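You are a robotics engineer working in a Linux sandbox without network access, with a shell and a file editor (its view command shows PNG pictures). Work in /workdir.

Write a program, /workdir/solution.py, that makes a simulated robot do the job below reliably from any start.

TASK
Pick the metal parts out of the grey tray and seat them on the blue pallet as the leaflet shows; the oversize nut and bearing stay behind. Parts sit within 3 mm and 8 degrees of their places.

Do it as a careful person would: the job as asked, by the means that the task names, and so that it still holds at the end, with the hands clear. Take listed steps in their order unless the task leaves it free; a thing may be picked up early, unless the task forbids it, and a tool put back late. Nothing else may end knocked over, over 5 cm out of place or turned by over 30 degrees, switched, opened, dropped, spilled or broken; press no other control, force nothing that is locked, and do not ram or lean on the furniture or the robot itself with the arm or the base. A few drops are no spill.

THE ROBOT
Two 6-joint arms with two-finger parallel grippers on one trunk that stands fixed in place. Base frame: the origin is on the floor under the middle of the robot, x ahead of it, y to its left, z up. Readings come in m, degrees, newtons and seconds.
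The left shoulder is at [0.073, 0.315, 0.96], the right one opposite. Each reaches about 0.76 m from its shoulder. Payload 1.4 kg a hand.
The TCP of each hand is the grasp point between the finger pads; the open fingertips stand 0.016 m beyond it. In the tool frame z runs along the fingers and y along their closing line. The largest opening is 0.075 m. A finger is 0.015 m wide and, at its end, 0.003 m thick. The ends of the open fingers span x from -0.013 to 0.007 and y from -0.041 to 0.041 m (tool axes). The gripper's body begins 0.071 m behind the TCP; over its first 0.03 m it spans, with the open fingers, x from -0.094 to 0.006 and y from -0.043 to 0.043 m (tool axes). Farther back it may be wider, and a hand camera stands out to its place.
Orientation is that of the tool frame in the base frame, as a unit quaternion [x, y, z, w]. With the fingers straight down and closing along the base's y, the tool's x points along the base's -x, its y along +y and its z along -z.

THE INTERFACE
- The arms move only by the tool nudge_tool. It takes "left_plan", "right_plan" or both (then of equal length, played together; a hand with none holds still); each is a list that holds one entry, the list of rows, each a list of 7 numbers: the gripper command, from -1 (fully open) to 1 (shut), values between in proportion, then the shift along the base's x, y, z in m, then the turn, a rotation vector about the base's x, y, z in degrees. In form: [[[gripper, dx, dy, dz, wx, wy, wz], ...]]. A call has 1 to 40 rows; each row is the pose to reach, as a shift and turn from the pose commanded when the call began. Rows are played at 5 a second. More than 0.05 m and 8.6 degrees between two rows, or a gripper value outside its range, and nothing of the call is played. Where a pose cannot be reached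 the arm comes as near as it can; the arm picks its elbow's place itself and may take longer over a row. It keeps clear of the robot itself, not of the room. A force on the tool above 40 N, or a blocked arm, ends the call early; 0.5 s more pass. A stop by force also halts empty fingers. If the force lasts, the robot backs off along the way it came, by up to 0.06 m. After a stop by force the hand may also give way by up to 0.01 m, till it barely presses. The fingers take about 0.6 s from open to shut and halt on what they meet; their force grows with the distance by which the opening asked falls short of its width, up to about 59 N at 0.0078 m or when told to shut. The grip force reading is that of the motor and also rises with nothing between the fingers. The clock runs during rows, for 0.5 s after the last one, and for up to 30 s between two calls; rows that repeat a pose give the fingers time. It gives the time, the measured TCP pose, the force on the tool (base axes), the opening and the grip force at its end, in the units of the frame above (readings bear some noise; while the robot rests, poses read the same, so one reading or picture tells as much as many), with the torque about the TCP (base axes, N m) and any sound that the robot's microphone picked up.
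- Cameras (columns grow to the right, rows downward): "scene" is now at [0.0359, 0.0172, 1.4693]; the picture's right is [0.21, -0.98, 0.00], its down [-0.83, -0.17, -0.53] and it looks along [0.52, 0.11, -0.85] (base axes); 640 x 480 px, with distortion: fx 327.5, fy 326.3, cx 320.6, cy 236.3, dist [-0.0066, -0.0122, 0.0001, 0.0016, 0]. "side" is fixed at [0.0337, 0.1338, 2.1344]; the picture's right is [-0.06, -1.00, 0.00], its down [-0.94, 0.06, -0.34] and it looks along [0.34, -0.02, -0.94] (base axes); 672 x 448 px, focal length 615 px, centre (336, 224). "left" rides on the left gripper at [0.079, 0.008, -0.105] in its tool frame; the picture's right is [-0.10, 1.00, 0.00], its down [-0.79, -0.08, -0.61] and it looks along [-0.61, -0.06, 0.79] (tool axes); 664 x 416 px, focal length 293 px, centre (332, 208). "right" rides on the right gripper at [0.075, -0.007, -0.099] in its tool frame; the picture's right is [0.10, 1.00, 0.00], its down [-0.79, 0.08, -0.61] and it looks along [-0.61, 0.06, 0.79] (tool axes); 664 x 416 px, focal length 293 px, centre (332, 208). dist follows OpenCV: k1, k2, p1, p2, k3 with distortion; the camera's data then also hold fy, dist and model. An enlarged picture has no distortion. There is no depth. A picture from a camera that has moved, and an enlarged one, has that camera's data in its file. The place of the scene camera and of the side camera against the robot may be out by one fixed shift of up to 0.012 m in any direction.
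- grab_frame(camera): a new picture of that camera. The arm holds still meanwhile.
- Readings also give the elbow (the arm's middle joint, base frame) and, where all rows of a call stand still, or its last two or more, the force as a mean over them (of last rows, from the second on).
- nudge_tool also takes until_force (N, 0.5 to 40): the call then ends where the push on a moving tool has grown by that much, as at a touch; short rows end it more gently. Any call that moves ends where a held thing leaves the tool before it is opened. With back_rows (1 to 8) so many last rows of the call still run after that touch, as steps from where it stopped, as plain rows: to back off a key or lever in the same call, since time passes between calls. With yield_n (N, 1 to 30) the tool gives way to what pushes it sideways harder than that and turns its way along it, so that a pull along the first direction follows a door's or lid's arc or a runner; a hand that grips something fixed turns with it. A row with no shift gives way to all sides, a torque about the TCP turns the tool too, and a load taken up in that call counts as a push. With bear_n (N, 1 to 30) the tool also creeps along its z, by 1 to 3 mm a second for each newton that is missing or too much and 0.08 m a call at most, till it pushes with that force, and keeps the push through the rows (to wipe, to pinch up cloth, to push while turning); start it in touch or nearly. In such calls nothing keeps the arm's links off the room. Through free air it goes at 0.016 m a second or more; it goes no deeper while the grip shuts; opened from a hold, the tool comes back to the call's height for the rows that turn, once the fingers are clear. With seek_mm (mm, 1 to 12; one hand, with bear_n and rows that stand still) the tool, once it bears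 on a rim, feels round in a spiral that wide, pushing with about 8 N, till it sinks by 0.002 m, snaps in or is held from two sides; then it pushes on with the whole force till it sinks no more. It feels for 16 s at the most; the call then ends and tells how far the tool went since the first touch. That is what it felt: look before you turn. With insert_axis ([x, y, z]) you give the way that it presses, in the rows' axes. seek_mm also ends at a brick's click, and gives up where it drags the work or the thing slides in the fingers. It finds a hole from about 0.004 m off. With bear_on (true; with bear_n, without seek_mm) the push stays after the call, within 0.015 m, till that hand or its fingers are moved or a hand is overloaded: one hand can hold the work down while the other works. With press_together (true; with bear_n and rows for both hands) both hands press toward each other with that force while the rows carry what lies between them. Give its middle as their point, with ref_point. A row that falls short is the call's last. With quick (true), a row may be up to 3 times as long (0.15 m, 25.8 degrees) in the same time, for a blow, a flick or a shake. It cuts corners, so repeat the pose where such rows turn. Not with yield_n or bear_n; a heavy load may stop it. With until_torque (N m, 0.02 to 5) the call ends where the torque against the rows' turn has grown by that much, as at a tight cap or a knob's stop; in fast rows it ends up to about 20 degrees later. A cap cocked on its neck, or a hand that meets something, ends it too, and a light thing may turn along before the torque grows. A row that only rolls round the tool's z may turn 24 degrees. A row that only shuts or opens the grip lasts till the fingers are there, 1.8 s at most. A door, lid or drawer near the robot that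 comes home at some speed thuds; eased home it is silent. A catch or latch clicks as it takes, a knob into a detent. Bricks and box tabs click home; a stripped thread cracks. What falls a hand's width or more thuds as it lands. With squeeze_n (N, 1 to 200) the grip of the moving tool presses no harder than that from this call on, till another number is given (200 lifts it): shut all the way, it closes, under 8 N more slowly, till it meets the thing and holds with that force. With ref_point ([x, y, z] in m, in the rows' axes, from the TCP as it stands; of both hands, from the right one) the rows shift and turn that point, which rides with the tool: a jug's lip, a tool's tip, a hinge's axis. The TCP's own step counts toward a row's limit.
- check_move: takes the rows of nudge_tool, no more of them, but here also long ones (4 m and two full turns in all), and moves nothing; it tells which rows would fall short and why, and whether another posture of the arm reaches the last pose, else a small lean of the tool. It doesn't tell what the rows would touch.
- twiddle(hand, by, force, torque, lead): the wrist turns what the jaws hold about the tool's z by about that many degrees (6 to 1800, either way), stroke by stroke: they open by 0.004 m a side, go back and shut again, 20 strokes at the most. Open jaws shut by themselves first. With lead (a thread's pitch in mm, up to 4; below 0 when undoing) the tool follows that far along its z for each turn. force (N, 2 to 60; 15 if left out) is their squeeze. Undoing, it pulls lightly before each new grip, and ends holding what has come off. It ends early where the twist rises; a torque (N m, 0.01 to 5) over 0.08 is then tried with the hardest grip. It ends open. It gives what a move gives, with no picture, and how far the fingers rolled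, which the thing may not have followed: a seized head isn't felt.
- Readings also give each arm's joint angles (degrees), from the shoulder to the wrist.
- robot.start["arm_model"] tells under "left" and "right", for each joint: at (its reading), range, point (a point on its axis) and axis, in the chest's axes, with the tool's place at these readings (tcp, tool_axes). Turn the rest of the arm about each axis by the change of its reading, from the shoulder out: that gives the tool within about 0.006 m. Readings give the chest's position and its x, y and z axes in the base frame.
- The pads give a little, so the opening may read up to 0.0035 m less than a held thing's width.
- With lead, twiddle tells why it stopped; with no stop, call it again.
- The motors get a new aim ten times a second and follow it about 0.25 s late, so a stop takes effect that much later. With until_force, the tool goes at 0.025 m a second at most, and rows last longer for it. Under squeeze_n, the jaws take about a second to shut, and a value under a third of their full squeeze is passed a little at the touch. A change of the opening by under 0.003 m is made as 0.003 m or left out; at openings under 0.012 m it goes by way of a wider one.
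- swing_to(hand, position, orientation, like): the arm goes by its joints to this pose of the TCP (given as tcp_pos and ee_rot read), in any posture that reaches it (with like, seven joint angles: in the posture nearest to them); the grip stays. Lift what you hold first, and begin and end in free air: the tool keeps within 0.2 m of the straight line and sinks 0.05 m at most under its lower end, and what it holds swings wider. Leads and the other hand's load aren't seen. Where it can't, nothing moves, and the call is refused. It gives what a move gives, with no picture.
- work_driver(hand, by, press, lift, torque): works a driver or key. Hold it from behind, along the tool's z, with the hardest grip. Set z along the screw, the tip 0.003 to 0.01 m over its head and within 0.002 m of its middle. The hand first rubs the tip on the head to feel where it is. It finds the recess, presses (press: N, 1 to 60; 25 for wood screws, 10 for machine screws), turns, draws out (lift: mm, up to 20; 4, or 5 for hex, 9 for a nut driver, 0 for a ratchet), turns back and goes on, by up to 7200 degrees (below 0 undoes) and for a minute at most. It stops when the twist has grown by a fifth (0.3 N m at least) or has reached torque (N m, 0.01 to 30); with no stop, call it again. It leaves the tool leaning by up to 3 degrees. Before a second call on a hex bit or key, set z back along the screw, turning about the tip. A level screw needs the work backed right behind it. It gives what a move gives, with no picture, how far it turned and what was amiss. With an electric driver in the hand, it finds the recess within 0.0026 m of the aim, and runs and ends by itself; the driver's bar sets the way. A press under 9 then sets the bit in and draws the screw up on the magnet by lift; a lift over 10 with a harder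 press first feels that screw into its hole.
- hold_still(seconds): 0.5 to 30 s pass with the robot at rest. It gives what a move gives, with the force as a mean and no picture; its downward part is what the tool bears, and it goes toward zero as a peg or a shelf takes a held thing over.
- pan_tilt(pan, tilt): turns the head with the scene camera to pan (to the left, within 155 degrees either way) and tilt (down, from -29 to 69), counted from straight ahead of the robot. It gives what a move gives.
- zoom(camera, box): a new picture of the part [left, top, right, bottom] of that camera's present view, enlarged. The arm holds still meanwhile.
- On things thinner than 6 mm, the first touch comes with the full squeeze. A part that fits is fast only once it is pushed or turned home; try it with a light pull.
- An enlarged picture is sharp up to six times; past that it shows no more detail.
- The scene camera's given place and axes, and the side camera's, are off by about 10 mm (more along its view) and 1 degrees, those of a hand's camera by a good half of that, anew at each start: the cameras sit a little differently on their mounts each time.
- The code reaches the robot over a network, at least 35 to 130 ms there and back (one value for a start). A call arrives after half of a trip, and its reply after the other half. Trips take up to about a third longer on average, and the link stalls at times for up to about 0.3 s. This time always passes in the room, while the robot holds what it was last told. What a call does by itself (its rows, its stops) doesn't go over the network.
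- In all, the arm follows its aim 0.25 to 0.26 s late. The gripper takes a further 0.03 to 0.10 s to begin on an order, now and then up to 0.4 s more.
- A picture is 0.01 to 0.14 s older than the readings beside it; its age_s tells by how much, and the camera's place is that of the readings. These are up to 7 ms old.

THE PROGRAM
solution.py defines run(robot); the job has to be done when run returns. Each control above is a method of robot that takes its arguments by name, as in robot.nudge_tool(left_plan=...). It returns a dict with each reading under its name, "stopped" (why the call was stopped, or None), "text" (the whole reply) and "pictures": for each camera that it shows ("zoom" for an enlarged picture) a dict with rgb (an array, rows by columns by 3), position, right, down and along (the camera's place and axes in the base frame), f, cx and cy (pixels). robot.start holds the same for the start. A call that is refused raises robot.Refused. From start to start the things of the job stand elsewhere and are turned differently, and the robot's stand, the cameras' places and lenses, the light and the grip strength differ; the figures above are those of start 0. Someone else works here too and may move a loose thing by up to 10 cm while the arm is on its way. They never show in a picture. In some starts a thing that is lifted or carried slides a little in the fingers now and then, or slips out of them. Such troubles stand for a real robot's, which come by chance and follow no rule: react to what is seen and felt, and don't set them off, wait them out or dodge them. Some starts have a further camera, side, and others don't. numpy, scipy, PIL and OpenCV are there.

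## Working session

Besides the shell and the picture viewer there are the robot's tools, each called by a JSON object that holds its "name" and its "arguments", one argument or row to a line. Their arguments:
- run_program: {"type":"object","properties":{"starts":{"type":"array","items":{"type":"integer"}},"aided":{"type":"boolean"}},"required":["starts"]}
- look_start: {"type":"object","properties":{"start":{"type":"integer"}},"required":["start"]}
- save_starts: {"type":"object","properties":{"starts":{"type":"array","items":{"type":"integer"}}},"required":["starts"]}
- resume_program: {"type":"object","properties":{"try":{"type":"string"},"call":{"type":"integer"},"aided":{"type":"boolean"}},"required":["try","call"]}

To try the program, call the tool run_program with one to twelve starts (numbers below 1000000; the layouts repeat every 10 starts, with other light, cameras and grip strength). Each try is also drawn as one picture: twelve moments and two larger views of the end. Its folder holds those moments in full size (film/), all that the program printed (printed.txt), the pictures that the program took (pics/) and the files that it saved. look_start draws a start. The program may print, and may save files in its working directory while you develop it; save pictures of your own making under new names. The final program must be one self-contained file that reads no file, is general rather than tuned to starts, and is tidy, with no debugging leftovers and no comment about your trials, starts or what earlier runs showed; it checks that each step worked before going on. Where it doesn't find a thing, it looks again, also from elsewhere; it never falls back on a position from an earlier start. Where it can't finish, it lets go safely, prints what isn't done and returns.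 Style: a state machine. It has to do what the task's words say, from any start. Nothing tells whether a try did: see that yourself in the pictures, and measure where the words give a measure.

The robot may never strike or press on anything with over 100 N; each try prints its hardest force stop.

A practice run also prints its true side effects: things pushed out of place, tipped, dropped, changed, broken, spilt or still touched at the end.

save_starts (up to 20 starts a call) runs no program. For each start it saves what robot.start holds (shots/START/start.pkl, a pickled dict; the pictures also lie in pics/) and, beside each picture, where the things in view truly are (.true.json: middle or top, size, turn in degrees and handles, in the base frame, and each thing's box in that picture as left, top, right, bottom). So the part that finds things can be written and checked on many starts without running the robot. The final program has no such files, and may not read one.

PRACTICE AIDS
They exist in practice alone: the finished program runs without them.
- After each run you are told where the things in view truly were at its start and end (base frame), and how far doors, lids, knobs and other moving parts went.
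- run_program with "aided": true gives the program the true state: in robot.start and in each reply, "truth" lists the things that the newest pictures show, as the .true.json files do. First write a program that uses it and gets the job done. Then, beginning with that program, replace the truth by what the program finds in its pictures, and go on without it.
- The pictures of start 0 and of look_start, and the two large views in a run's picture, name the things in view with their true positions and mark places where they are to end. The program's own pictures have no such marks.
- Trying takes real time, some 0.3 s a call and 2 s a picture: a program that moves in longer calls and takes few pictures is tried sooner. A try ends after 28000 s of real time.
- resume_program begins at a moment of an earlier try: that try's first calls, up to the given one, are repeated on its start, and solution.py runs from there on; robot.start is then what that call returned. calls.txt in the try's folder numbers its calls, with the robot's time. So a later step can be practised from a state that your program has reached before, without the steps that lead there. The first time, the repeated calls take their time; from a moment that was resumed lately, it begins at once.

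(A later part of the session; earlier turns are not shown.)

```bash
cd /workdir/dev; ls; wc -l kin.py vis.py shapes.py pallet.py arm.py find.py plan.py job.py rec.py; cp good_029.py ../solution.py; ./odd.sh 030
```

```text
__pycache__
arm.py
base.py
build.sh
cal2.py
cal3.py
calls.py
cmds.py
devlib.py
ed.py
exp1.py
exp2.py
exp3.py
exp4.py
exp5.py
exp6.py
exp7.py
final.py
final.sh
find.py
good_029.py
job.py
judge.py
kin.py
kin0.py
kincal.py
lg.py
lg.sh
lint.py
load.py
meas.py
mont.py
moved.py
odd.sh
old
old2
old3
old4
old5
old6
old7
palcal.pkl
palcal.py
pallet.py
partcal.py
pics.py
plan.py
rec.py
rp.py
shapes.py
t1.py
t10.py
t11.py
t12.py
t13.py
t14.py
t15.py
t16.py
t17.py
t18.py
t19.py
t2.py
t20.py
t21.py
t22.py
t23.py
t24.py
t25.py
t26.py
t27.py
t28.py
t29.py
t3.py
t30.py
t31.py
t32.py
t33.py
t34.py
t35.py
t36.py
t37.py
t38.py
t39.py
t4.py
t40.py
t41.py
t42.py
t43.py
t44.py
t45.py
t46.py
t47.py
t48.py
t49.py
t5.py
t50.py
t51.py
t52.py
t53.py
t54.py
t55.py
t56.py
t57.py
t58.py
t59.py
t6.py
t60.py
t61.py
t62.py
t63.py
t64.py
t65.py
t66.py
t67.py
t7.py
t8.py
t9.py
t_kin.py
vis.py
   169 kin.py
   301 vis.py
   234 shapes.py
   130 pallet.py
   302 arm.py
   408 find.py
   273 plan.py
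   385 job.py
    58 rec.py
  2260 total
030_start103 calls 793 BAD ['key 70mm z+0 t0'] [] Not seated: key. real 1578 cpu 306
030_start105 calls 636 BAD ['steel nut 4mm z+4 t17'] [] All twelve parts are seated. real 1398 cpu 265
030_start108 calls 1211 BAD ['steel nut 53mm z-0 t0'] ['kit pallet moved 89'] Not seated: nut. real 2230 cpu 513
== 030_start102: 79 LOST screw 0.0 [ 311.9 -133. 815. ];122 [sound] None ['heard: thud'];123 LOST screw 0.0 [ 352. -334.1 874.9];368 LOST collar 0.0 [ 427.5 -299.3 853.7];632 LOST key 0.0 [535.6 210.7 867.8];
90 screw L7.4 a90 t3 j-51 @0.45,0.29,0.82 P.84 T.73 . g16.8 > L7.1 a90 t3 j-109 @0.36,-0.12,0.76 P.00 P.00 d-3 
161 screw L7.8 a-90 t-3 j-89 @0.45,0.01,0.82 P.82 T.31[-4 -3 0] 
172 screw L7.9 a-90 t-3 j-86 @0.45,0.01,0.82 P.82 T.19[-7 1 0] 
183 screw L11.7 a102 t15 j88 @0.45,0.01,0.82 P.87 T.79 . g16.8 > L9.9 a102 t15 j39 @0.28,0.42,0.76 P.00 P.00 d0 
204 screw L6.0 a54 t-31 j25 @0.28,0.42,0.76 P.00 P.33[-44 28 16 -1 -0 0] T.86 . g16.5 > L3.6 a54 t54 j3 seat H.78 P.88 H.78 P.78 ..... i1 
453 bearing L3.5 a0 t0 j-1 @0.40,0.21,0.82 P.83 T.91 . g45.8 > L3.5 a0 t0 j-86 @0.29,-0.13,0.75 P.95 P.10[-21 -14 25 2 -0 2] d-2 
502 nut L3.2 a0 t0 j-39 @0.39,0.28,0.82 P.93 T.83 . g23.2 > L3.2 a0 t0 j-86 @0.29,-0.13,0.75 P.18[-5 -16 7 0 -0 -0] P.11[-11 -19 30 1 2 3] d-0 
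== 030_start103: 404 LOST nut 0.0 [ 483.7 -434.1 847.5];450 [sound] None ['heard: thud'];451 LOST key 0.0 [ 487.4 -373.1 844.8];460 sits key 0.34 2.32 1.0;460 sits key 0.37 2.24 1.0;460 search;474 swept table None 0.0 [ 731.2 -175. 758.4];486 swept table None 0.0 [ 476.8 -182.5 758.4];486 swept table None 0.0 [ 676.4 -388.9 758.4];510 swept table None 0.0 [ 280.6 -601.6 758.4];510 sits key 0.34 2.27 1.0;510 sits key 0.38 2.24 1.0;537 sits key 0.38 2.19 1.0;537 search;551 swept table None 0.0 [ 728.4 -174.3 758.4];564 swept table None 0.0 [ 477.3 -182.3 758.4];564 swept table None 0.0 [ 678.7 -388.1 758.4];564 swept table None 0.0 [ 647.3 -518.3 758.4];566 key 0 NONE;569 sits key 0.35 2.12 1.
135 screw R7.9 a-78 t8 j106 @0.49,-0.11,0.82 P.84 T.75 . g16.6 > R7.4 a-78 t8 j-1 @0.63,-0.24,0.75 P.00 P.00 d-2 
== 030_start104: 374 [sound] None ['heard: thud'];374 LOST pulley 0.0 [ 408.4 -105.1 807.4];437 [sound] None ['heard: thud'];437 LOST bearing 0.0 [ 405.2 -104.8 797.8];534 LOST nut 0.0 [ 403.4 -124.3 799.1];544 sits nut 0.21 2.04 1.0;546 on top nut oversize bearing 0.86;634 LOST key 0.0 [ 452.5 -125.9 799.8];
384 pulley R0.4 a0 t0 j108 @0.38,-0.07,0.73 P.38 P.38 T.09[-9 -7 -0] 
393 pulley R2.2 a0 t0 j107 @0.38,-0.07,0.73 P.42 P.42 T.11[-8 -7 -0] 
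== 030_start105: 31 ROUTE LACKS 0.6;213 [sound] None ['heard: thud'];214 LOST bush 0.0 [ 284.7 -125.3 817.3];401 ROUTE LACKS 0.6;405 ROUTE LACKS 0.6;461 ROUTE LACKS 0.6;504 sits nut 0.46 0.87 0.26;504 ROUTE LACKS 0.6;507 sits nut 0.43 0.77 0.26;508 ROUTE LACKS 0.6;511 sits nut 0.46 0.76 0.26;535 sits nut 0.41 0.84 0.26;561 sits nut 0.45 0.98 0.26;587 sits nut 0.43 0.91 0.26;609 sits nut 0.45 0.71 0.27;636 sits nut 0.42 0.75 0.27;
|calibrate| P.88[7 -9 12 0 2 -2] P.90 P.84 |ROUTE LACKS 0.6| P.90[-5 -0 -1 1 1 0] P.91[-2 5 -3 -1 -1 -0] P.83 P.89 P.54[2 -4 9 -1 0 -4] P.83[3 4 14 -1 -2 -2] P.96 P.82 P.90 P.91[6 1 1 0 1 -0] P.92 P.88 
465 nut R1.7 a0 t0 j76 @0.28,-0.42,0.75 P.75[-5 -1 14 0 0 -0] T.64 m[-1 2 8] m[-1 2 8] m[-1 1 8] m[-1 1 8] m[-1 1 7] g23.1[0 4 -7] > R0.8 a0 t0 j-59 seat H.43[-0 0 1 -0 3 -1] P.79 H.46 P.72 m[-3 -0 -6] .... i-6 |sits nut 0.46 0.87
== 030_start106: 257 LOST bush 0.0 [ 601.2 -181.8 863. ];273 ROUTE LACKS 0.77;273 ROUTE LACKS 0.77;273 ROUTE LACKS 0.77;273 ROUTE LACKS 0.72;273 ROUTE LACKS 0.72;273 ROUTE LACKS 0.71;273 ROUTE LACKS 0.62;273 ROUTE LACKS 0.39;451 LOST bearing 0.0 [335.6 -79.5 816.1];593 LOST nut 0.0 [ 429.9 -392.3 809.2];602 sits nut 0.22 0.63 1.0;603 sits nut 0.19 0.79 1.0;
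|calibrate| P.87[-7 8 24 0 2 4] P.89 P.87 P.88 P.82 P.91 P.77 P.92 P.32[-6 4 16 -3 -1 3] P.87[-8 -1 16 2 -2 7] P.95 P.95 P.90 P.92 P.90 P.91 
187 bush R0.2 a0 t0 j27 @0.33,-0.08,0.75 P.62 T.00[16 16 0] 
484 bearing R2.9 a-21 t-21 j-72 @0.33,-0.08,0.75 P.88 T.69 .. g45.8 > R1.9 a-21 t-22 j100 seat H.89 P.74 H.89 P.74 . m[-2 1 -5] . m[-2 1 -5] . i2 w3 i3 w4 i2 w3 
523 nut L2.8 a32 t31 j-4 @0.56,0.23,0.82 P.83 T.79 . g22.9 > L1.9 a32 t31 j-28 seat H.93 P.74 H.77 P.67 ... i6 w7 i6 w6 i1 w2 
== 030_start107: 
72 screw L6.5 a90 t3 j-39 @0.45,0.19,0.82 P.85 T.77 . g16.6 > L6.5 a90 t3 j-2 @0.31,0.35,0.75 P.00 P.11[-2 15 45 -6 3 -2] d0 
94 screw L3.5 a54 t-31 j1 @0.30,0.34,0.75 P.20[-7 8 17 -1 -0 -0] P.13[-31 4 36 -3 0 -2] T.82 ... g16.4 > L2.6 a54 t55 j17 seat H.76 P.86 H.77 P.71 .. i-0 
122 screw R8.0 a102 t15 j-22 @0.44,-0.08,0.82 P.88 T.71 . g16.6 > R7.7 a102 t15 j32 @0.28,-0.44,0.75 P.00 d0 
355 nut R2.1 a32 t31 j-5 @0.54,0.05,0.81 P.89 T.83 . g22.6 > R1.2 a32 t31 j65 seat H.94 P.78 H.85 P.69 .. i4 w4 i-0 
== 030_start108: 114 locate Pallet 0.04;168 [sound] None ['heard: thud'];170 LOST screw 0.0 [ 498.5 -272. 862.2];435 LOST bearing 0.0 [ 409.4 -146.1 839.8];541 LOST nut 0.0 [353.9 -81. 804.1];551 sits nut 0.19 0.69 1.0;554 search;560 swept tray None 0.0 [449.8 103.2 815.7];560 swept tray None 0.0 [403.8 180.4 815.7];560 swept tray None 0.0 [417.3 135.2 815.7];571 swept tray ('nut', 22) 0.37 [474.6 38.7 815.7];581 sits nut 0.21 0.74 1.0;584 search;590 swept tray None 0.0 [449.1 102.4 815.7];590 swept tray None 0.0 [414. 132.1 815.7];601 swept tray ('nut', 22) 0.38 [475.2 39.3 815.7];611 sits nut 0.20 0.78 1.0;614 search;620 swept tray None 0.0 [452.8 106.5 815.7];620 swept tray None 0.0 [403.
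97 screw R3.9 a-50 t36 j-17 @0.35,-0.08,0.75 P.24[10 1 4 0 0 0] P.34[-43 4 -0 -1 2 -0] T.80[2 4 -1] .. g16.5 > R2.7 a-50 t-50 j66 seat H.82 P.07[-0 -16 -5 1 -0 -0] P.14[24 -9 14 -0 2 0] |locate Pallet 0.04| > R4.3 a-50 t-50 j85 se
205 bush R2.8 a32 t32 j-3 @0.46,0.16,0.81  P.83[-13 -2 -3 -0 -1 0] T.89[-5 -6 -2] .. m[-3 -2 -10]  
296 collar R2.5 a32 t32 j-12 @0.39,0.19,0.81 P.87 T.83 .. g29.5 > R1.1 a32 t32 j-56 seat H.92[7 -0 1 -0 1 0] P.79 H.91 P.81 . m[-3 3 -4] . i11 w12 i11 w12 i8 w1 
492 nut R1.5 a21 t21 j-19 @0.46,0.06,0.81 P.85 T.79 . g22.9 > R0.8 a21 t21 j-20 seat H.92 P.86 H.84 P.76 ... i6 w6 i6 w6 i5 w6 i6 w6 i1 
573 nut L5.5 a11 t-10 j82 @0.47,0.03,0.81 P.70 T.18[-16 -12 -0] |sits nut 0.21 0.74 1.0| |search| P.81 |swept tray None 0.0 [449.1 102.4 815.7]| |swept tray None 0.0 [414. 132.1 815.7]| P.91 P.92 |swept tray ('nut', 22) 0.38 [475.
603 nut L10.1 a11 t-10 j89 @0.48,0.03,0.81 P.68 T.17[-8 -11 -1] |sits nut 0.20 0.78 1.0| |search| P.82 |swept tray None 0.0 [452.8 106.5 815.7]| |swept tray None 0.0 [403.9 177.9 815.7]| |swept tray None 0.0 [413.8 132.3 815.7]| P
633 nut L11.1 a11 t-10 j81 @0.47,0.03,0.81 P.68 T.19[-17 -11 1] |sits nut 0.19 0.7 1.0| |search| P.81 |swept tray None 0.0 [449.1 105.2 815.7]| |swept tray None 0.0 [411.3 130.2 815.7]| P.91 P.92 |swept tray ('nut', 22) 0.37 [475.
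662 nut L11.0 a11 t-9 j83 @0.47,0.03,0.81 P.68 T.17[-17 -12 -1] . g0.0 |sits nut 0.19 0.67 1.0| |search| P.80 |swept tray None 0.0 [461.2 98.6 815.7]| |swept tray None 0.0 [413.1 131.3 815.7]| P.91 P.92 |swept tray ('nut', 23) 0.3
697 nut L9.8 a21 t44 j-96 @0.47,0.03,0.81 P.62 T.21[-12 -16 -0] |sits nut 0.20 0.7 1.0| |search| P.81 |swept tray None 0.0 [452.6 104.6 815.7]| |swept tray None 0.0 [403.8 178.2 815.7]| |swept tray None 0.0 [412.5 127.8 815.7]| P.
729 nut L22.8 a90 t42 j-8 @0.48,0.03,0.82 ROUGH90 P.48 P.48 T.23[9 -17 -0] |sits nut 0.20 0.72 1.0| |search| P.80 |swept tray None 0.0 [453.9 106.9 815.7]| |swept tray None 0.0 [400.9 180.8 815.7]| P.91 P.93 |swept tray ('nut', 22
758 nut L14.4 a11 t-10 j81 @0.47,0.03,0.81 P.67 T.18[-17 -11 0] |sits nut 0.19 0.71 1.0| |search| P.81 |swept tray None 0.0 [450.6 105.7 815.7]| |swept tray None 0.0 [402.6 178.1 815.7]| |swept tray None 0.0 [411.6 128.4 815.7]| P
788 nut L30.8 a-32 t-12 j71 @0.48,0.03,0.81 P.73 T.13[-7 -14 1] . g0.0 |ROUTE LACKS 0.4| |sits nut 0.20 0.66 1.0| |search| P.81 |swept tray None 0.0 [449.9 106.1 815.7]| |swept tray None 0.0 [401.9 180.4 815.7]| P.92 P.91 |swept t
823 nut L18.0 a-89 t42 j-8 @0.47,0.02,0.82 ROUGH89 P.48 P.48 T.21[7 -17 -0] |sits nut 0.19 0.63 1.0| |search| P.82 |swept tray None 0.0 [456.6 121.2 815.7]| |swept tray None 0.0 [402.9 179. 815.7]| P.92 |swept table None 0.0 [473.
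853 nut L14.1 a21 t43 j-97 @0.47,0.03,0.81 P.64 T.19[-12 -14 1] |sits nut 0.19 0.71 1.0| |search| P.80 |swept tray None 0.0 [450.4 105.6 815.7]| |swept tray None 0.0 [402.8 177.9 815.7]| |swept tray None 0.0 [413.3 131.8 815.7]| P
885 nut L17.3 a11 t-10 j82 @0.47,0.03,0.81 P.69 T.17[-16 -12 -0] |sits nut 0.20 0.67 1.0| |search| P.80 |swept tray None 0.0 [448.6 101.1 815.7]| |swept tray None 0.0 [402.8 178.5 815.7]| |swept tray None 0.0 [413.3 131.8 815.7]| 
915 nut L13.3 a21 t44 j-97 @0.48,0.03,0.81 P.60 T.11[16 -11 -0] . g0.0[1 -3 3] |sits nut 0.20 0.78 1.0| |search| P.81 |swept tray None 0.0 [449.8 105. 815.7]| |swept tray None 0.0 [403.4 177.4 815.7]| |swept tray None 0.0 [413.3 1
953 nut L20.1 a11 t-10 j81 @0.47,0.03,0.81 P.69 T.20[-15 -11 1] |sits nut 0.19 0.7 1.0| 
964 key R0.6 a11 t12 j32 @0.38,0.07,0.81 P.89 T.90 . g19.2 > R0.5 a11 t11 j47 seat H.81 P.78 H.90 P.81 .. i4 w3 i2 w0 |sits nut 0.19 0.75 1.0| |on top nut oversize nut 0.46| 
1101 nut L16.0 a21 t44 j-98 @0.47,0.03,0.81 P.60 T.24[-7 -17 -1] |sits nut 0.19 0.74 1.0| |search| P.74 |swept tray None 0.0 [448.4 102.2 815.7]| |swept tray None 0.0 [402.6 178.4 815.7]| |swept tray None 0.0 [411.7 128.1 815.7]| 
1134 nut L19.5 a21 t44 j-99 @0.48,0.03,0.81 P.57 T.27[-3 -19 -1] |sits nut 0.19 0.74 1.0| |search| P.74 |swept tray None 0.0 [449.3 104.8 815.7]| |swept tray None 0.0 [403.4 178. 815.7]| |swept tray None 0.0 [413.8 131.7 815.7]| |
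1166 nut L20.1 a-89 t42 j-19 @0.47,0.03,0.82 ROUGH89 P.49 P.49 T.20[10 -13 0] . g0.0 |sits nut 0.19 0.71 1.0| |on top nut oversize nut 0.47| |search| P.76 |swept tray None 0.0 [459.8 119.4 815.7]| |swept tray None 0.0 [452.4 79.6 
1201 nut L21.2 a11 t-11 j73 @0.47,0.03,0.81 P.68 T.23[-15 -15 -1] |sits nut 0.19 0.74 1.0| |finish|
== 030_start109: 259 LOST collar 0.0 [ 517.8 -376.6 843.9];
|calibrate| P.87[0 -10 -0 -0 -1 0] P.89 P.88 P.83 P.83 P.80 P.84 P.83 P.17[-21 -14 -8 4 -9 -0] P.73[-3 -8 -2 -1 -2 -2] P.78 P.81 P.80 P.87 P.89 P.90 
381 nut R1.9 a32 t31 j-1 @0.52,0.10,0.81 P.84 T.75 . g22.9 > R1.0 a32 t31 j-30 seat H.89 P.69 H.69 P.65 m[-2 2 -4] .... i4 w5 i4 w5 i4 w5 i4 w5 i3 w1 
== 030_start110: 
|calibrate| P.90[0 0 8 -0 -1 2] P.91 P.87 P.90 P.91 P.79 P.90 P.87 P.38[10 2 -2 -0 1 1] P.94[-6 5 11 1 -2 1] P.94 P.96[-6 -0 -3 0 -1 0] P.92 
89 screw R3.6 a54 t-31 j-64 @0.40,-0.01,0.75 P.34[-0 9 17 -0 0 -0] P.17[-21 2 50 -3 2 -2] T.80 ..... g16.5 > R2.6 a54 t55 j2 seat H.71 P.82 H.70 P.76 m[-3 -2 -4] ... i-1 
149 screw R3.6 a54 t-31 j-64 @0.40,-0.01,0.75 P.19[-0 9 17 -0 -0 -0] P.10[-32 22 19 -1 -1 -0] T.78 . g16.5 > R2.6 a54 t54 j-2 seat H.69 P.82 H.75 P.77 .... i-0 
362 pulley R0.2 a0 t0 j55 @0.38,0.02,0.75 P.88 T.76 . g0.0 
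== 030_start111: 346 [stopped] stopped in row 16 (right hand): the held thing;346 LOST bearing 0.0 [ 529.3 -290.7 934.6];357 swept pallet ('bearing', 27) 0.36 [ 521.8 -260.1 785.6];509 LOST key 0.0 [429.2 -9.6 876.7];
122 screw L6.7 a90 t3 j-35 @0.38,0.24,0.82 P.82 T.84 . g16.8 > L6.7 a90 t3 j8 @0.31,0.39,0.76 P.00 P.32[-2 20 40 -1 -0 0] d-0 
143 screw L3.7 a54 t-31 j5 @0.31,0.39,0.76 P.12[-14 14 6 -0 -0 -0] P.12[-18 15 29 -3 -2 -5] T.78 ... g16.6 > L2.8 a54 t54 j30 seat H.79 P.88 H.72 P.84 ..... i-1 
220 bush R0.5 a11 t11 j7 @0.41,0.02,0.81 P.76 T.07[-16 -16 0] 
357 bearing R1.1 a-11 t15 j33 @0.52,-0.26,0.78 P.65 T.44 . g46.8 > R0.6 a-11 t-12 j82 seat H.38[-3 -1 3 -0 -2 -0] P.68 H.38 P.69 m[-3 -1 -5] . i-0 
401 nut R0.1 a0 t0 j-77 @0.40,0.02,0.81 P.84 T.78 . g23.0 > R0.0 a0 t0 j14 seat H.68 P.75 H.82 P.74 . i4 w4 i-1 
429 nut L3.4 a0 t0 j-102 @0.49,0.11,0.81 P.85 T.84 . g23.0 > L3.1 a0 t0 j20 @0.31,0.09,0.81 P.55 P.55 d-1 
```

```bash
cd /workdir/dev; cat job.py
```

```text
# ---------------------------------------------------------------- the job

TRIES, FAULTS = 14, 10  # how often a seat is tried, and how often a state may break off
PUSH = 7 * MM  # how far below its seat a part is commanded, so that the soft joints press it home
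HEAD_POSES = [(0, 55), (0, 55), (0, 47), (14, 58), (-14, 58), (0, 64), (28, 50), (-28, 50)]


class Job:
    """The state machine: each state is a method that returns the next one, or None at the end.

    It begins with prepare, survey and calibrate. A part then goes through survey, choose, take, deliver, line_up,
    insert and back_off; where one grip cannot bring it to its seat, set_down lays it where a better one can.
    Whatever goes wrong leads back to survey, which also checks every seat that should be filled.
    """

    def __init__(self, robot):
        self.link = Link(robot)
        self.arms, self.head, self.scene = self.link.arms, self.link.head, Scene(self.link.head)
        self.relief = self.planner = self.move = self.due = self.held = self.origin = self.goal = None
        self.tries, self.misses = collections.Counter(), collections.defaultdict(list)
        self.deliveries = self.blind = self.faults = 0
        self.searched = self.second_round = False
        self.sought, self.dice = set(), np.random.default_rng(0)

    def run(self):
        state = self.prepare
        while state:
            if DEBUG: log(state.__name__)
            try:
                state = state()
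            except (self.link.robot.Refused, ArithmeticError, LookupError, ValueError, cv2.error) as fault:
                if DEBUG: log('FAULT', _tb.format_exc())
                print(f"The state '{state.__name__}' broke off: {fault}")
                state = self.recover
        left = ", ".join(seat.kind.name for seat in self.open_seats())
        print(f"Not seated: {left}." if left else "All twelve parts are seated.")

    # ---- states

    def prepare(self):
        """Finds each hand's camera on its hand, and gets the arms out of the head camera's way."""
        for arm in self.arms:
            for turn in (-25, -10, -40):
                arm.swing(np.array([turn, -5, 88, 55, 90, 0]) * DEG)
                if arm.find_fingertips():
                    break
            arm.swing(PARK)
        self.head.turn(*HEAD_POSES[0])
        return self.survey

    def survey(self):
        """Parks the arms and looks at the pallet, the tray and all the parts."""
        for arm in self.arms:
            self.park(arm)
        if self.held and not self.holding():
            return self.lose
        if not self.scene.survey([apply(arm.tool(), hand_points(arm, arm.opening)) for arm in self.arms], self.held):
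            return self.look_round
        self.relief, self.searched = Relief(self.scene), False
        if not self.arms[0].sightings and not self.arms[1].sightings:
            return self.calibrate
        if not self.held:
            return self.choose
        self.planner = Planner(self.arms, self.scene, self.held, self.planner.seat, self.dice, self.planner.away_from)
        return self.deliver

    def look_round(self):
        """The tray or the pallet was not seen: looks again, then from other head poses, where the arms learn anew."""
        self.blind += 1
        if self.blind >= len(HEAD_POSES):
            return self.finish
        if HEAD_POSES[self.blind] != HEAD_POSES[self.blind - 1]:
            self.head.turn(*HEAD_POSES[self.blind])
            self.scene.wood = None
            for arm in self.arms:
                arm.sightings = []
        return self.survey

    def calibrate(self):
        """Shows each arm the tray and the pallet from several postures, to learn the arm's errors."""
        for arm in self.arms:
            places = [self.scene.tray.frame[:3, 3], self.scene.pallet.frame[:3, 3]]
            for place, count in zip(sorted(places, key=lambda place: length(place - shoulder(arm.hand))), (5, 3)):
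                for q in viewpoints(arm, self.relief, place, count):
                    if self.travel(arm, q, 44 * MM):
                        self.bearings(arm, self.scene.landmarks(), (9,) if len(arm.sightings) < 2 else (4, 9))
            self.park(arm)
        return self.survey if any(arm.sightings for arm in self.arms) else self.look_round

    def choose(self):
        """Takes the leaflet's first open step, and the easiest part for it; one that lies astray goes first."""
        seat = next((seat for seat in self.open_seats() if self.tries[seat] < TRIES), None)
        if seat is None:
            return self.finish
        parts = [part for part in self.scene.parts if part.kind is seat.kind]
        if seat.kind in self.scene.missing() and not self.searched and not (parts and seat in self.sought):
            self.sought.add(seat)
            return self.search
        self.tries[seat] += 1
        dice = self.dice if self.tries[seat] > 2 else None
        astray = [part for part in parts if part.ground is not self.scene.foam or part.handled]
        untouched = [part for part in parts if part not in astray]
        for candidates, rough in itertools.product((astray, untouched), (False, True)):
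            planners = [Planner(self.arms, self.scene, part, seat, dice) for part in candidates]
            moves = [(planner.taking(rough, self.misses[seat][1:]), planner) for planner in planners]
            self.move, self.planner = min(moves, key=lambda pair: pair[0].cost, default=(Move(), None))
            if self.move.cost < DEAD_END:
                if DEBUG: log(seat.kind.name, say(self.move))
                return self.take
        if DEBUG: log(seat.kind.name, len(parts), 'NONE')
        self.tries[seat] += 2
        for part in parts:
            part.doubted = True
        self.due = (astray or parts or [None])[0]
        return self.make_room if self.due else self.survey

    def make_room(self):
        """No grip fits the part that is due: picks a close neighbour of it to be laid aside."""
        gaps = {part: length(part.middle - self.due.middle) - part.kind.shape.radius for part in self.scene.parts}
        for part in sorted(gaps, key=gaps.get):
            seat = next((seat for seat in self.open_seats() if seat.kind is part.kind), None)
            if seat and part is not self.due and gaps[part] < 0.055:
                self.planner = Planner(self.arms, self.scene, part, seat, away_from=self.due)
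                self.move = self.planner.taking()
                if self.move.cost < DEAD_END:
                    if DEBUG: log(part.kind.name, say(self.move))
                    return self.take
        return self.survey

    def search(self):
        """Looks for missing parts with the hands' cameras: down along each wall of the tray, and onto the pallet."""
        self.searched, wanted = True, self.scene.missing()
        walls = apply(self.scene.tray.frame, np.array([-X, Y, -Y, X]) * [*Tray.OUTER, 0] / 2 - Tray.DEPTH * Z)
        for place in [*walls[np.argsort(walls[:, 0])], self.scene.pallet.frame[:3, 3]]:
            for arm in sorted(self.arms, key=lambda arm: length(place - shoulder(arm.hand))):
                if any(self.travel(arm, q, 44 * MM) for q in viewpoints(arm, self.relief, place, 1)):
                    self.comb(arm)
                    break
            for arm in self.arms:
                self.park(arm)
            if self.scene.missing() != wanted:
                break
        self.relief = Relief(self.scene)
        return self.choose

    def take(self):
        """Looks at the part from above, closes the fingers on it and lifts it.

        If the hand's camera keeps failing to make it out, every fourth try goes by what the head has just seen.
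        """
        arm, grip, part = self.move.arm, self.move.grip, self.planner.part
        part.frame, part.doubted, misses = self.move.frame, True, self.misses[self.planner.seat]
        misses.append(self.move)
        arm.aim_opening(grip.opening)
        if not self.hover(arm, self.move.tool, 0.06):
            return self.survey
        seen = Part(part.kind, self.as_seen(arm, part.frame), part.ground, propped=part.propped)
        view = arm.look(seen.middle + corners([0.035] * 3))
        fit = refit(seen, view, 16 * MM, 10 * DEG, sink=1.2 * MM)
        if DEBUG: note('take', part.kind.name, view, seen, fit, (fit.frame - seen.frame)[:3, 3] * 1e3)
        if fit.share < 0.33 and len(misses) % 4:
            return self.survey
        tool = (seen.frame if fit.share < 0.33 else fit.frame) @ grip.frame
        if arm.alight(tool, LIFT, 2.5 * MM, 2 * MM) is None:
            return self.back_off
        shift = step_between(tool, arm.tool())[:3] * [1, 0, 1]
        arm.set_opening(0)
        if DEBUG: log('grip', round(arm.opening * 1e3, 1), 'off', step_between(tool, arm.tool())[:3] * 1e3)
        if not self.holding():
            return self.back_off
        misses.clear()
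        self.scene.parts.remove(part)
        self.held, self.origin, self.deliveries = Part(part.kind, part.frame), part.frame, 0
        self.move.grip = Grip(grip.frame @ pose(shift=shift), grip.width, rough=grip.rough)
        arm.glide(raised(arm.tool(), LIFT))
        return self.deliver

    def deliver(self):
        """Carries the part to its seat or, if this grip does not get it there, to a bare place or its old one."""
        arm, grip = self.move.arm, self.move.grip
        if not self.holding():
            return self.lose
        self.deliveries += 1
        if self.deliveries > 1:
            self.planner.dice = self.dice
        move = self.planner.placing(arm, grip, to_seat=self.deliveries <= 3)
        if DEBUG: log(say(move))
        if self.deliveries > 9:
            return self.let_go
        if move.cost == math.inf or self.deliveries > 7:
            move = Move(DEAD_END, arm, grip, self.origin)
        if not (self.hover(arm, move.tool, 0.055 if move.seat else 0.04) and self.holding()):
            return self.deliver
        self.move = move
        return self.line_up if move.seat else self.set_down

    def set_down(self):
        """Lowers the part onto the bare place under it."""
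        arm, frame = self.move.arm, self.move.frame
        tool = self.as_seen(arm, frame) @ self.move.grip.frame
        if not (arm.glide(raised(tool, LIFT), raised(tool, 5 * MM)) and self.holding()):
            return self.deliver
        arm.glide(raised(tool, -4 * MM), pace=0.005)
        if DEBUG: log('down', (arm.tool() - tool)[:3, 3] * 1e3)
        foot = apply(frame, self.held.kind.shape.hull)[:, 2].min()
        part = Part(self.held.kind, frame, min(self.scene.grounds, key=lambda ground: abs(ground.height - foot)))
        part.handled, part.doubted = True, self.move.grip.rough
        self.scene.parts.append(part)
        return self.back_off

    def let_go(self):
        """No good place can be reached: lowers the part onto whatever is under it."""
        arm = self.move.arm
        tools = raised(arm.tool(), -np.arange(0, 0.3, 2 * MM))
        free = (self.planner.relief.clearance(tools, self.bulk(arm)) > 0) & ~np.isnan(arm.solve(tools, 0.0)[:, 0])
        arm.glide(tools[max(np.argmin(free) - 1, 0)])
        return self.back_off

    def line_up(self):
        """Brings the part just over its seat, as the hand's camera sees both."""
        arm, seat, pallet = self.move.arm, self.move.seat, self.scene.pallet
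        for last in (False, True):
            self.measure_grip()
            offset = self.bearings(arm, [pallet, *pallet.seated()])
            if not self.holding():
                return self.lose
            if offset is None:
                return self.survey
            self.goal = offset @ self.move.tool
            if self.planner.seating(arm, self.move.grip).cost == math.inf:
                return self.deliver
            if not (last or arm.glide(raised(self.goal, seat.entry + 7 * MM))):
                return self.deliver
        return self.insert

    def insert(self):
        """Lowers the part into its seat; where it stays on top, tries again a little to each side."""
        arm, seat = self.move.arm, self.move.seat
        aim = arm.alight(raised(self.goal, seat.entry + 4 * MM), 0.01, 1.2 * MM, 4 * MM)
        twists = about(Z, np.array([1, 1, -1, -1, 1, -1, 0]) * 3 * DEG * bool(seat.kind.sides))
        for shift in [] if aim is None else [0 * X, *circle(3.2 * MM, 6)[0]]:
            over = pose(shift=shift) @ aim
            pushed = raised(over, -seat.entry - 4 * MM - PUSH)
            arm.glide(*[over] * bool(shift.any()), pushed, pace=0.006)
            if DEBUG: log('in', (arm.tool() - self.goal)[:3, 3] * 1e3)
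            if (arm.tool() - self.goal)[2, 3] > 1.2 * MM and self.holding():
                arm.glide(*turned(pose(shift=[*circle(3 * MM, 6)[0], 0 * X]) @ pushed, twists))
                if DEBUG: log('wiggled', (arm.tool() - self.goal)[:3, 3] * 1e3)
            if not self.holding():
                break
            if (arm.tool() - self.goal)[2, 3] < max(3.2 * MM, 0.4 * seat.entry):
                seat.filled = True
                return self.back_off
            arm.glide(raised(over, 2 * MM))
        if not self.holding():
            return self.lose
        arm.glide(raised(self.goal, seat.entry + LIFT))
        return self.deliver

    def lose(self):
        """The part has left the fingers: lifts them before they open. The survey tells if it fell into its seat."""
        if DEBUG: log('LOST', self.held.kind.name, round(self.move.arm.opening * 1e3, 1), self.move.arm.tool()[:3, 3] * 1e3)
        if self.move.seat:
            self.move.seat.filled = True
        self.move.arm.glide(raised(self.move.arm.tool(), LIFT))
        return self.back_off

    def back_off(self):
        """Stops pressing, lets go and lifts the fingers clear."""
        arm = self.move.arm
        arm.follow([arm.q])
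        arm.set_opening(self.move.grip.opening)
        self.held = None
        arm.glide(raised(arm.tool(), LIFT))
        self.relief = Relief(self.scene)
        return self.survey

    def recover(self):
        """A state broke off: looks at everything anew or, after too many such faults, only lets go."""
        self.faults += 1
        if self.faults < FAULTS:
            return self.survey
        return self.let_go if self.held and self.faults < FAULTS + 3 else None

    def finish(self):
        """Lays down what is still held, and goes back once to the steps that failed."""
        if self.held:
            self.deliveries = max(self.deliveries, 3)
            return self.deliver
        if self.second_round or self.blind >= len(HEAD_POSES) or not self.open_seats():
            return None
        self.second_round, self.tries = True, collections.Counter(dict.fromkeys(self.open_seats(), TRIES // 2))
        return self.survey

    # ---- steps that states share

    def open_seats(self):
        return [seat for seat in self.scene.pallet.seats if not seat.filled]

    def holding(self):
        return self.move.grip.holds(self.move.arm.opening)

    def load(self, arm):
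        """Points on what the arm holds, in its tool's frame."""
        held = self.held and arm is self.move.arm
        return apply(inv(self.move.grip.frame), self.held.kind.shape.hull[::2]) if held else np.zeros((0, 3))

    def bulk(self, arm):
        return np.vstack([hand_points(arm, max(arm.opening, arm.aimed_opening())), self.load(arm)])

    def travel(self, arm, goal, wanted=14 * MM, relief=None, most_lack=0.59):
        """Swings an arm to these readings, if there is a way with room enough; tells whether it got there."""
        stops, lack = route(arm, relief or self.relief, goal, self.bulk(arm), wanted)
        if DEBUG and lack > 0.3: log('ROUTE LACKS', round(lack, 2))
        return lack <= most_lack and arm.swing(*stops)

    def hover(self, arm, tool, height):
        q = arm.solve(raised(tool, LIFT), 0.0)
        return not np.isnan(q[0]) and self.travel(arm, perch(arm, q, tool[2, 3] + height), relief=self.planner.relief)

    def park(self, arm):
        if np.abs(arm.q - PARK).max() > 3 * DEG:
            if any(self.travel(arm, PARK, 24 * MM, most_lack=1) if self.relief else arm.swing(PARK) for _ in range(3)):
                arm.settle(PARK)

    def look(self, arm):
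        """A whole picture of a hand's camera that knows what hides things in it, and what is too far off to tell."""
        view = arm.look()
        view.hide(view.silhouette(apply(arm.tool(), self.load(arm)), 3 * MM), beyond=0.55)
        return view

    def bearings(self, arm, things, reaches=(3, 7)):
        """Corrects an arm by what its camera sees of known things; gives how far off they still seem, or None."""
        view = self.look(arm)
        middle = np.r_[arm.tool()[:2, 3], self.scene.deck.height]
        group = Group([thing for thing in things if length(thing.frame[:3, 3] - middle) < 0.6], pose(shift=middle))
        for reach in reaches if group.members else ():
            fit = sight(group, view, arm.tool(), reach)
            if DEBUG: note('pallet', '', view, group, fit, step_between(arm.tool(), fit.frame @ inv(group.frame) @ arm.tool()) * np.repeat([1e3, 1 / DEG], 3), fit.count)
            if fit.share > 0.55 and fit.count > 40:
                return arm.learn(group.frame, view, fit)
        return None

    def as_seen(self, arm, frame):
        """A pose in the scene, corrected for what is left of the arm's errors where it now stands."""
        offset = self.bearings(arm, self.scene.landmarks())
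        return frame if offset is None else offset @ frame

    def comb(self, arm):
        """Sweeps all that the hand's camera sees for missing parts."""
        back = inv(self.as_seen(arm, np.eye(4)))

        def corrected(view):
            view.frame = back @ view.frame
            return view

        whole = corrected(self.look(arm))
        for ground in self.scene.grounds:
            self.scene.sweep(ground, whole, lambda place: corrected(arm.look(place + corners([0.045, 0.045, 0.01]))))

    def measure_grip(self):
        """Finds the held part in the hand's camera; it can only have slid on the pads, or turned about their line."""
        arm, grip, part = self.move.arm, self.move.grip, self.held
        tool, shape = arm.tool(), part.kind.shape
        part.frame = tool @ inv(grip.frame)
        view = arm.look(part.middle + corners([shape.radius + 0.012] * 2 + [shape.height / 2 + 0.01]))
        for other in self.scene.pallet.seated():
            if 0 < view.inside(other.middle)[2] < view.inside(part.middle)[2]:
                view.hide(other.cover(view, 2 * MM))
        slides = grid(span(6 * MM, 1.5 * MM), [0], span(6 * MM, 1.5 * MM))
        frames = [tool @ pose(rot(turn * Y), PAD + slides) @ pose(shift=-PAD) @ inv(grip.frame)
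                  for turn in span(12 * DEG, 4 * DEG)]
        scores = np.concatenate([rank(part, view, group, 0.8 * MM) for group in frames])
        covariance = hinged(grip.frame @ pose(shift=PAD), [2 * MM, 0.5 * MM, 2 * MM, 0.01, 0.04, 0.015])
        fits = [fit_edges(part, view, start, covariance, [2, 1.2, 0.8, 0.6], part.frame)
                for start in [part.frame, *distinct(np.concatenate(frames), scores, 2, 3 * MM, 0.02)]]
        fit = max(fits, key=lambda fit: fit.share * (1.1 if fit is fits[0] else 1))
        if DEBUG: note('held', part.kind.name, view, part, fit, step_between(tool @ pose(shift=PAD), fit.frame @ grip.frame @ pose(shift=PAD)) * np.repeat([1e3, 1 / DEG], 3))
        if fit.share > 0.35:
            self.move.grip = Grip(inv(fit.frame) @ tool, grip.width)


def run(robot):
    Job(robot).run()
```

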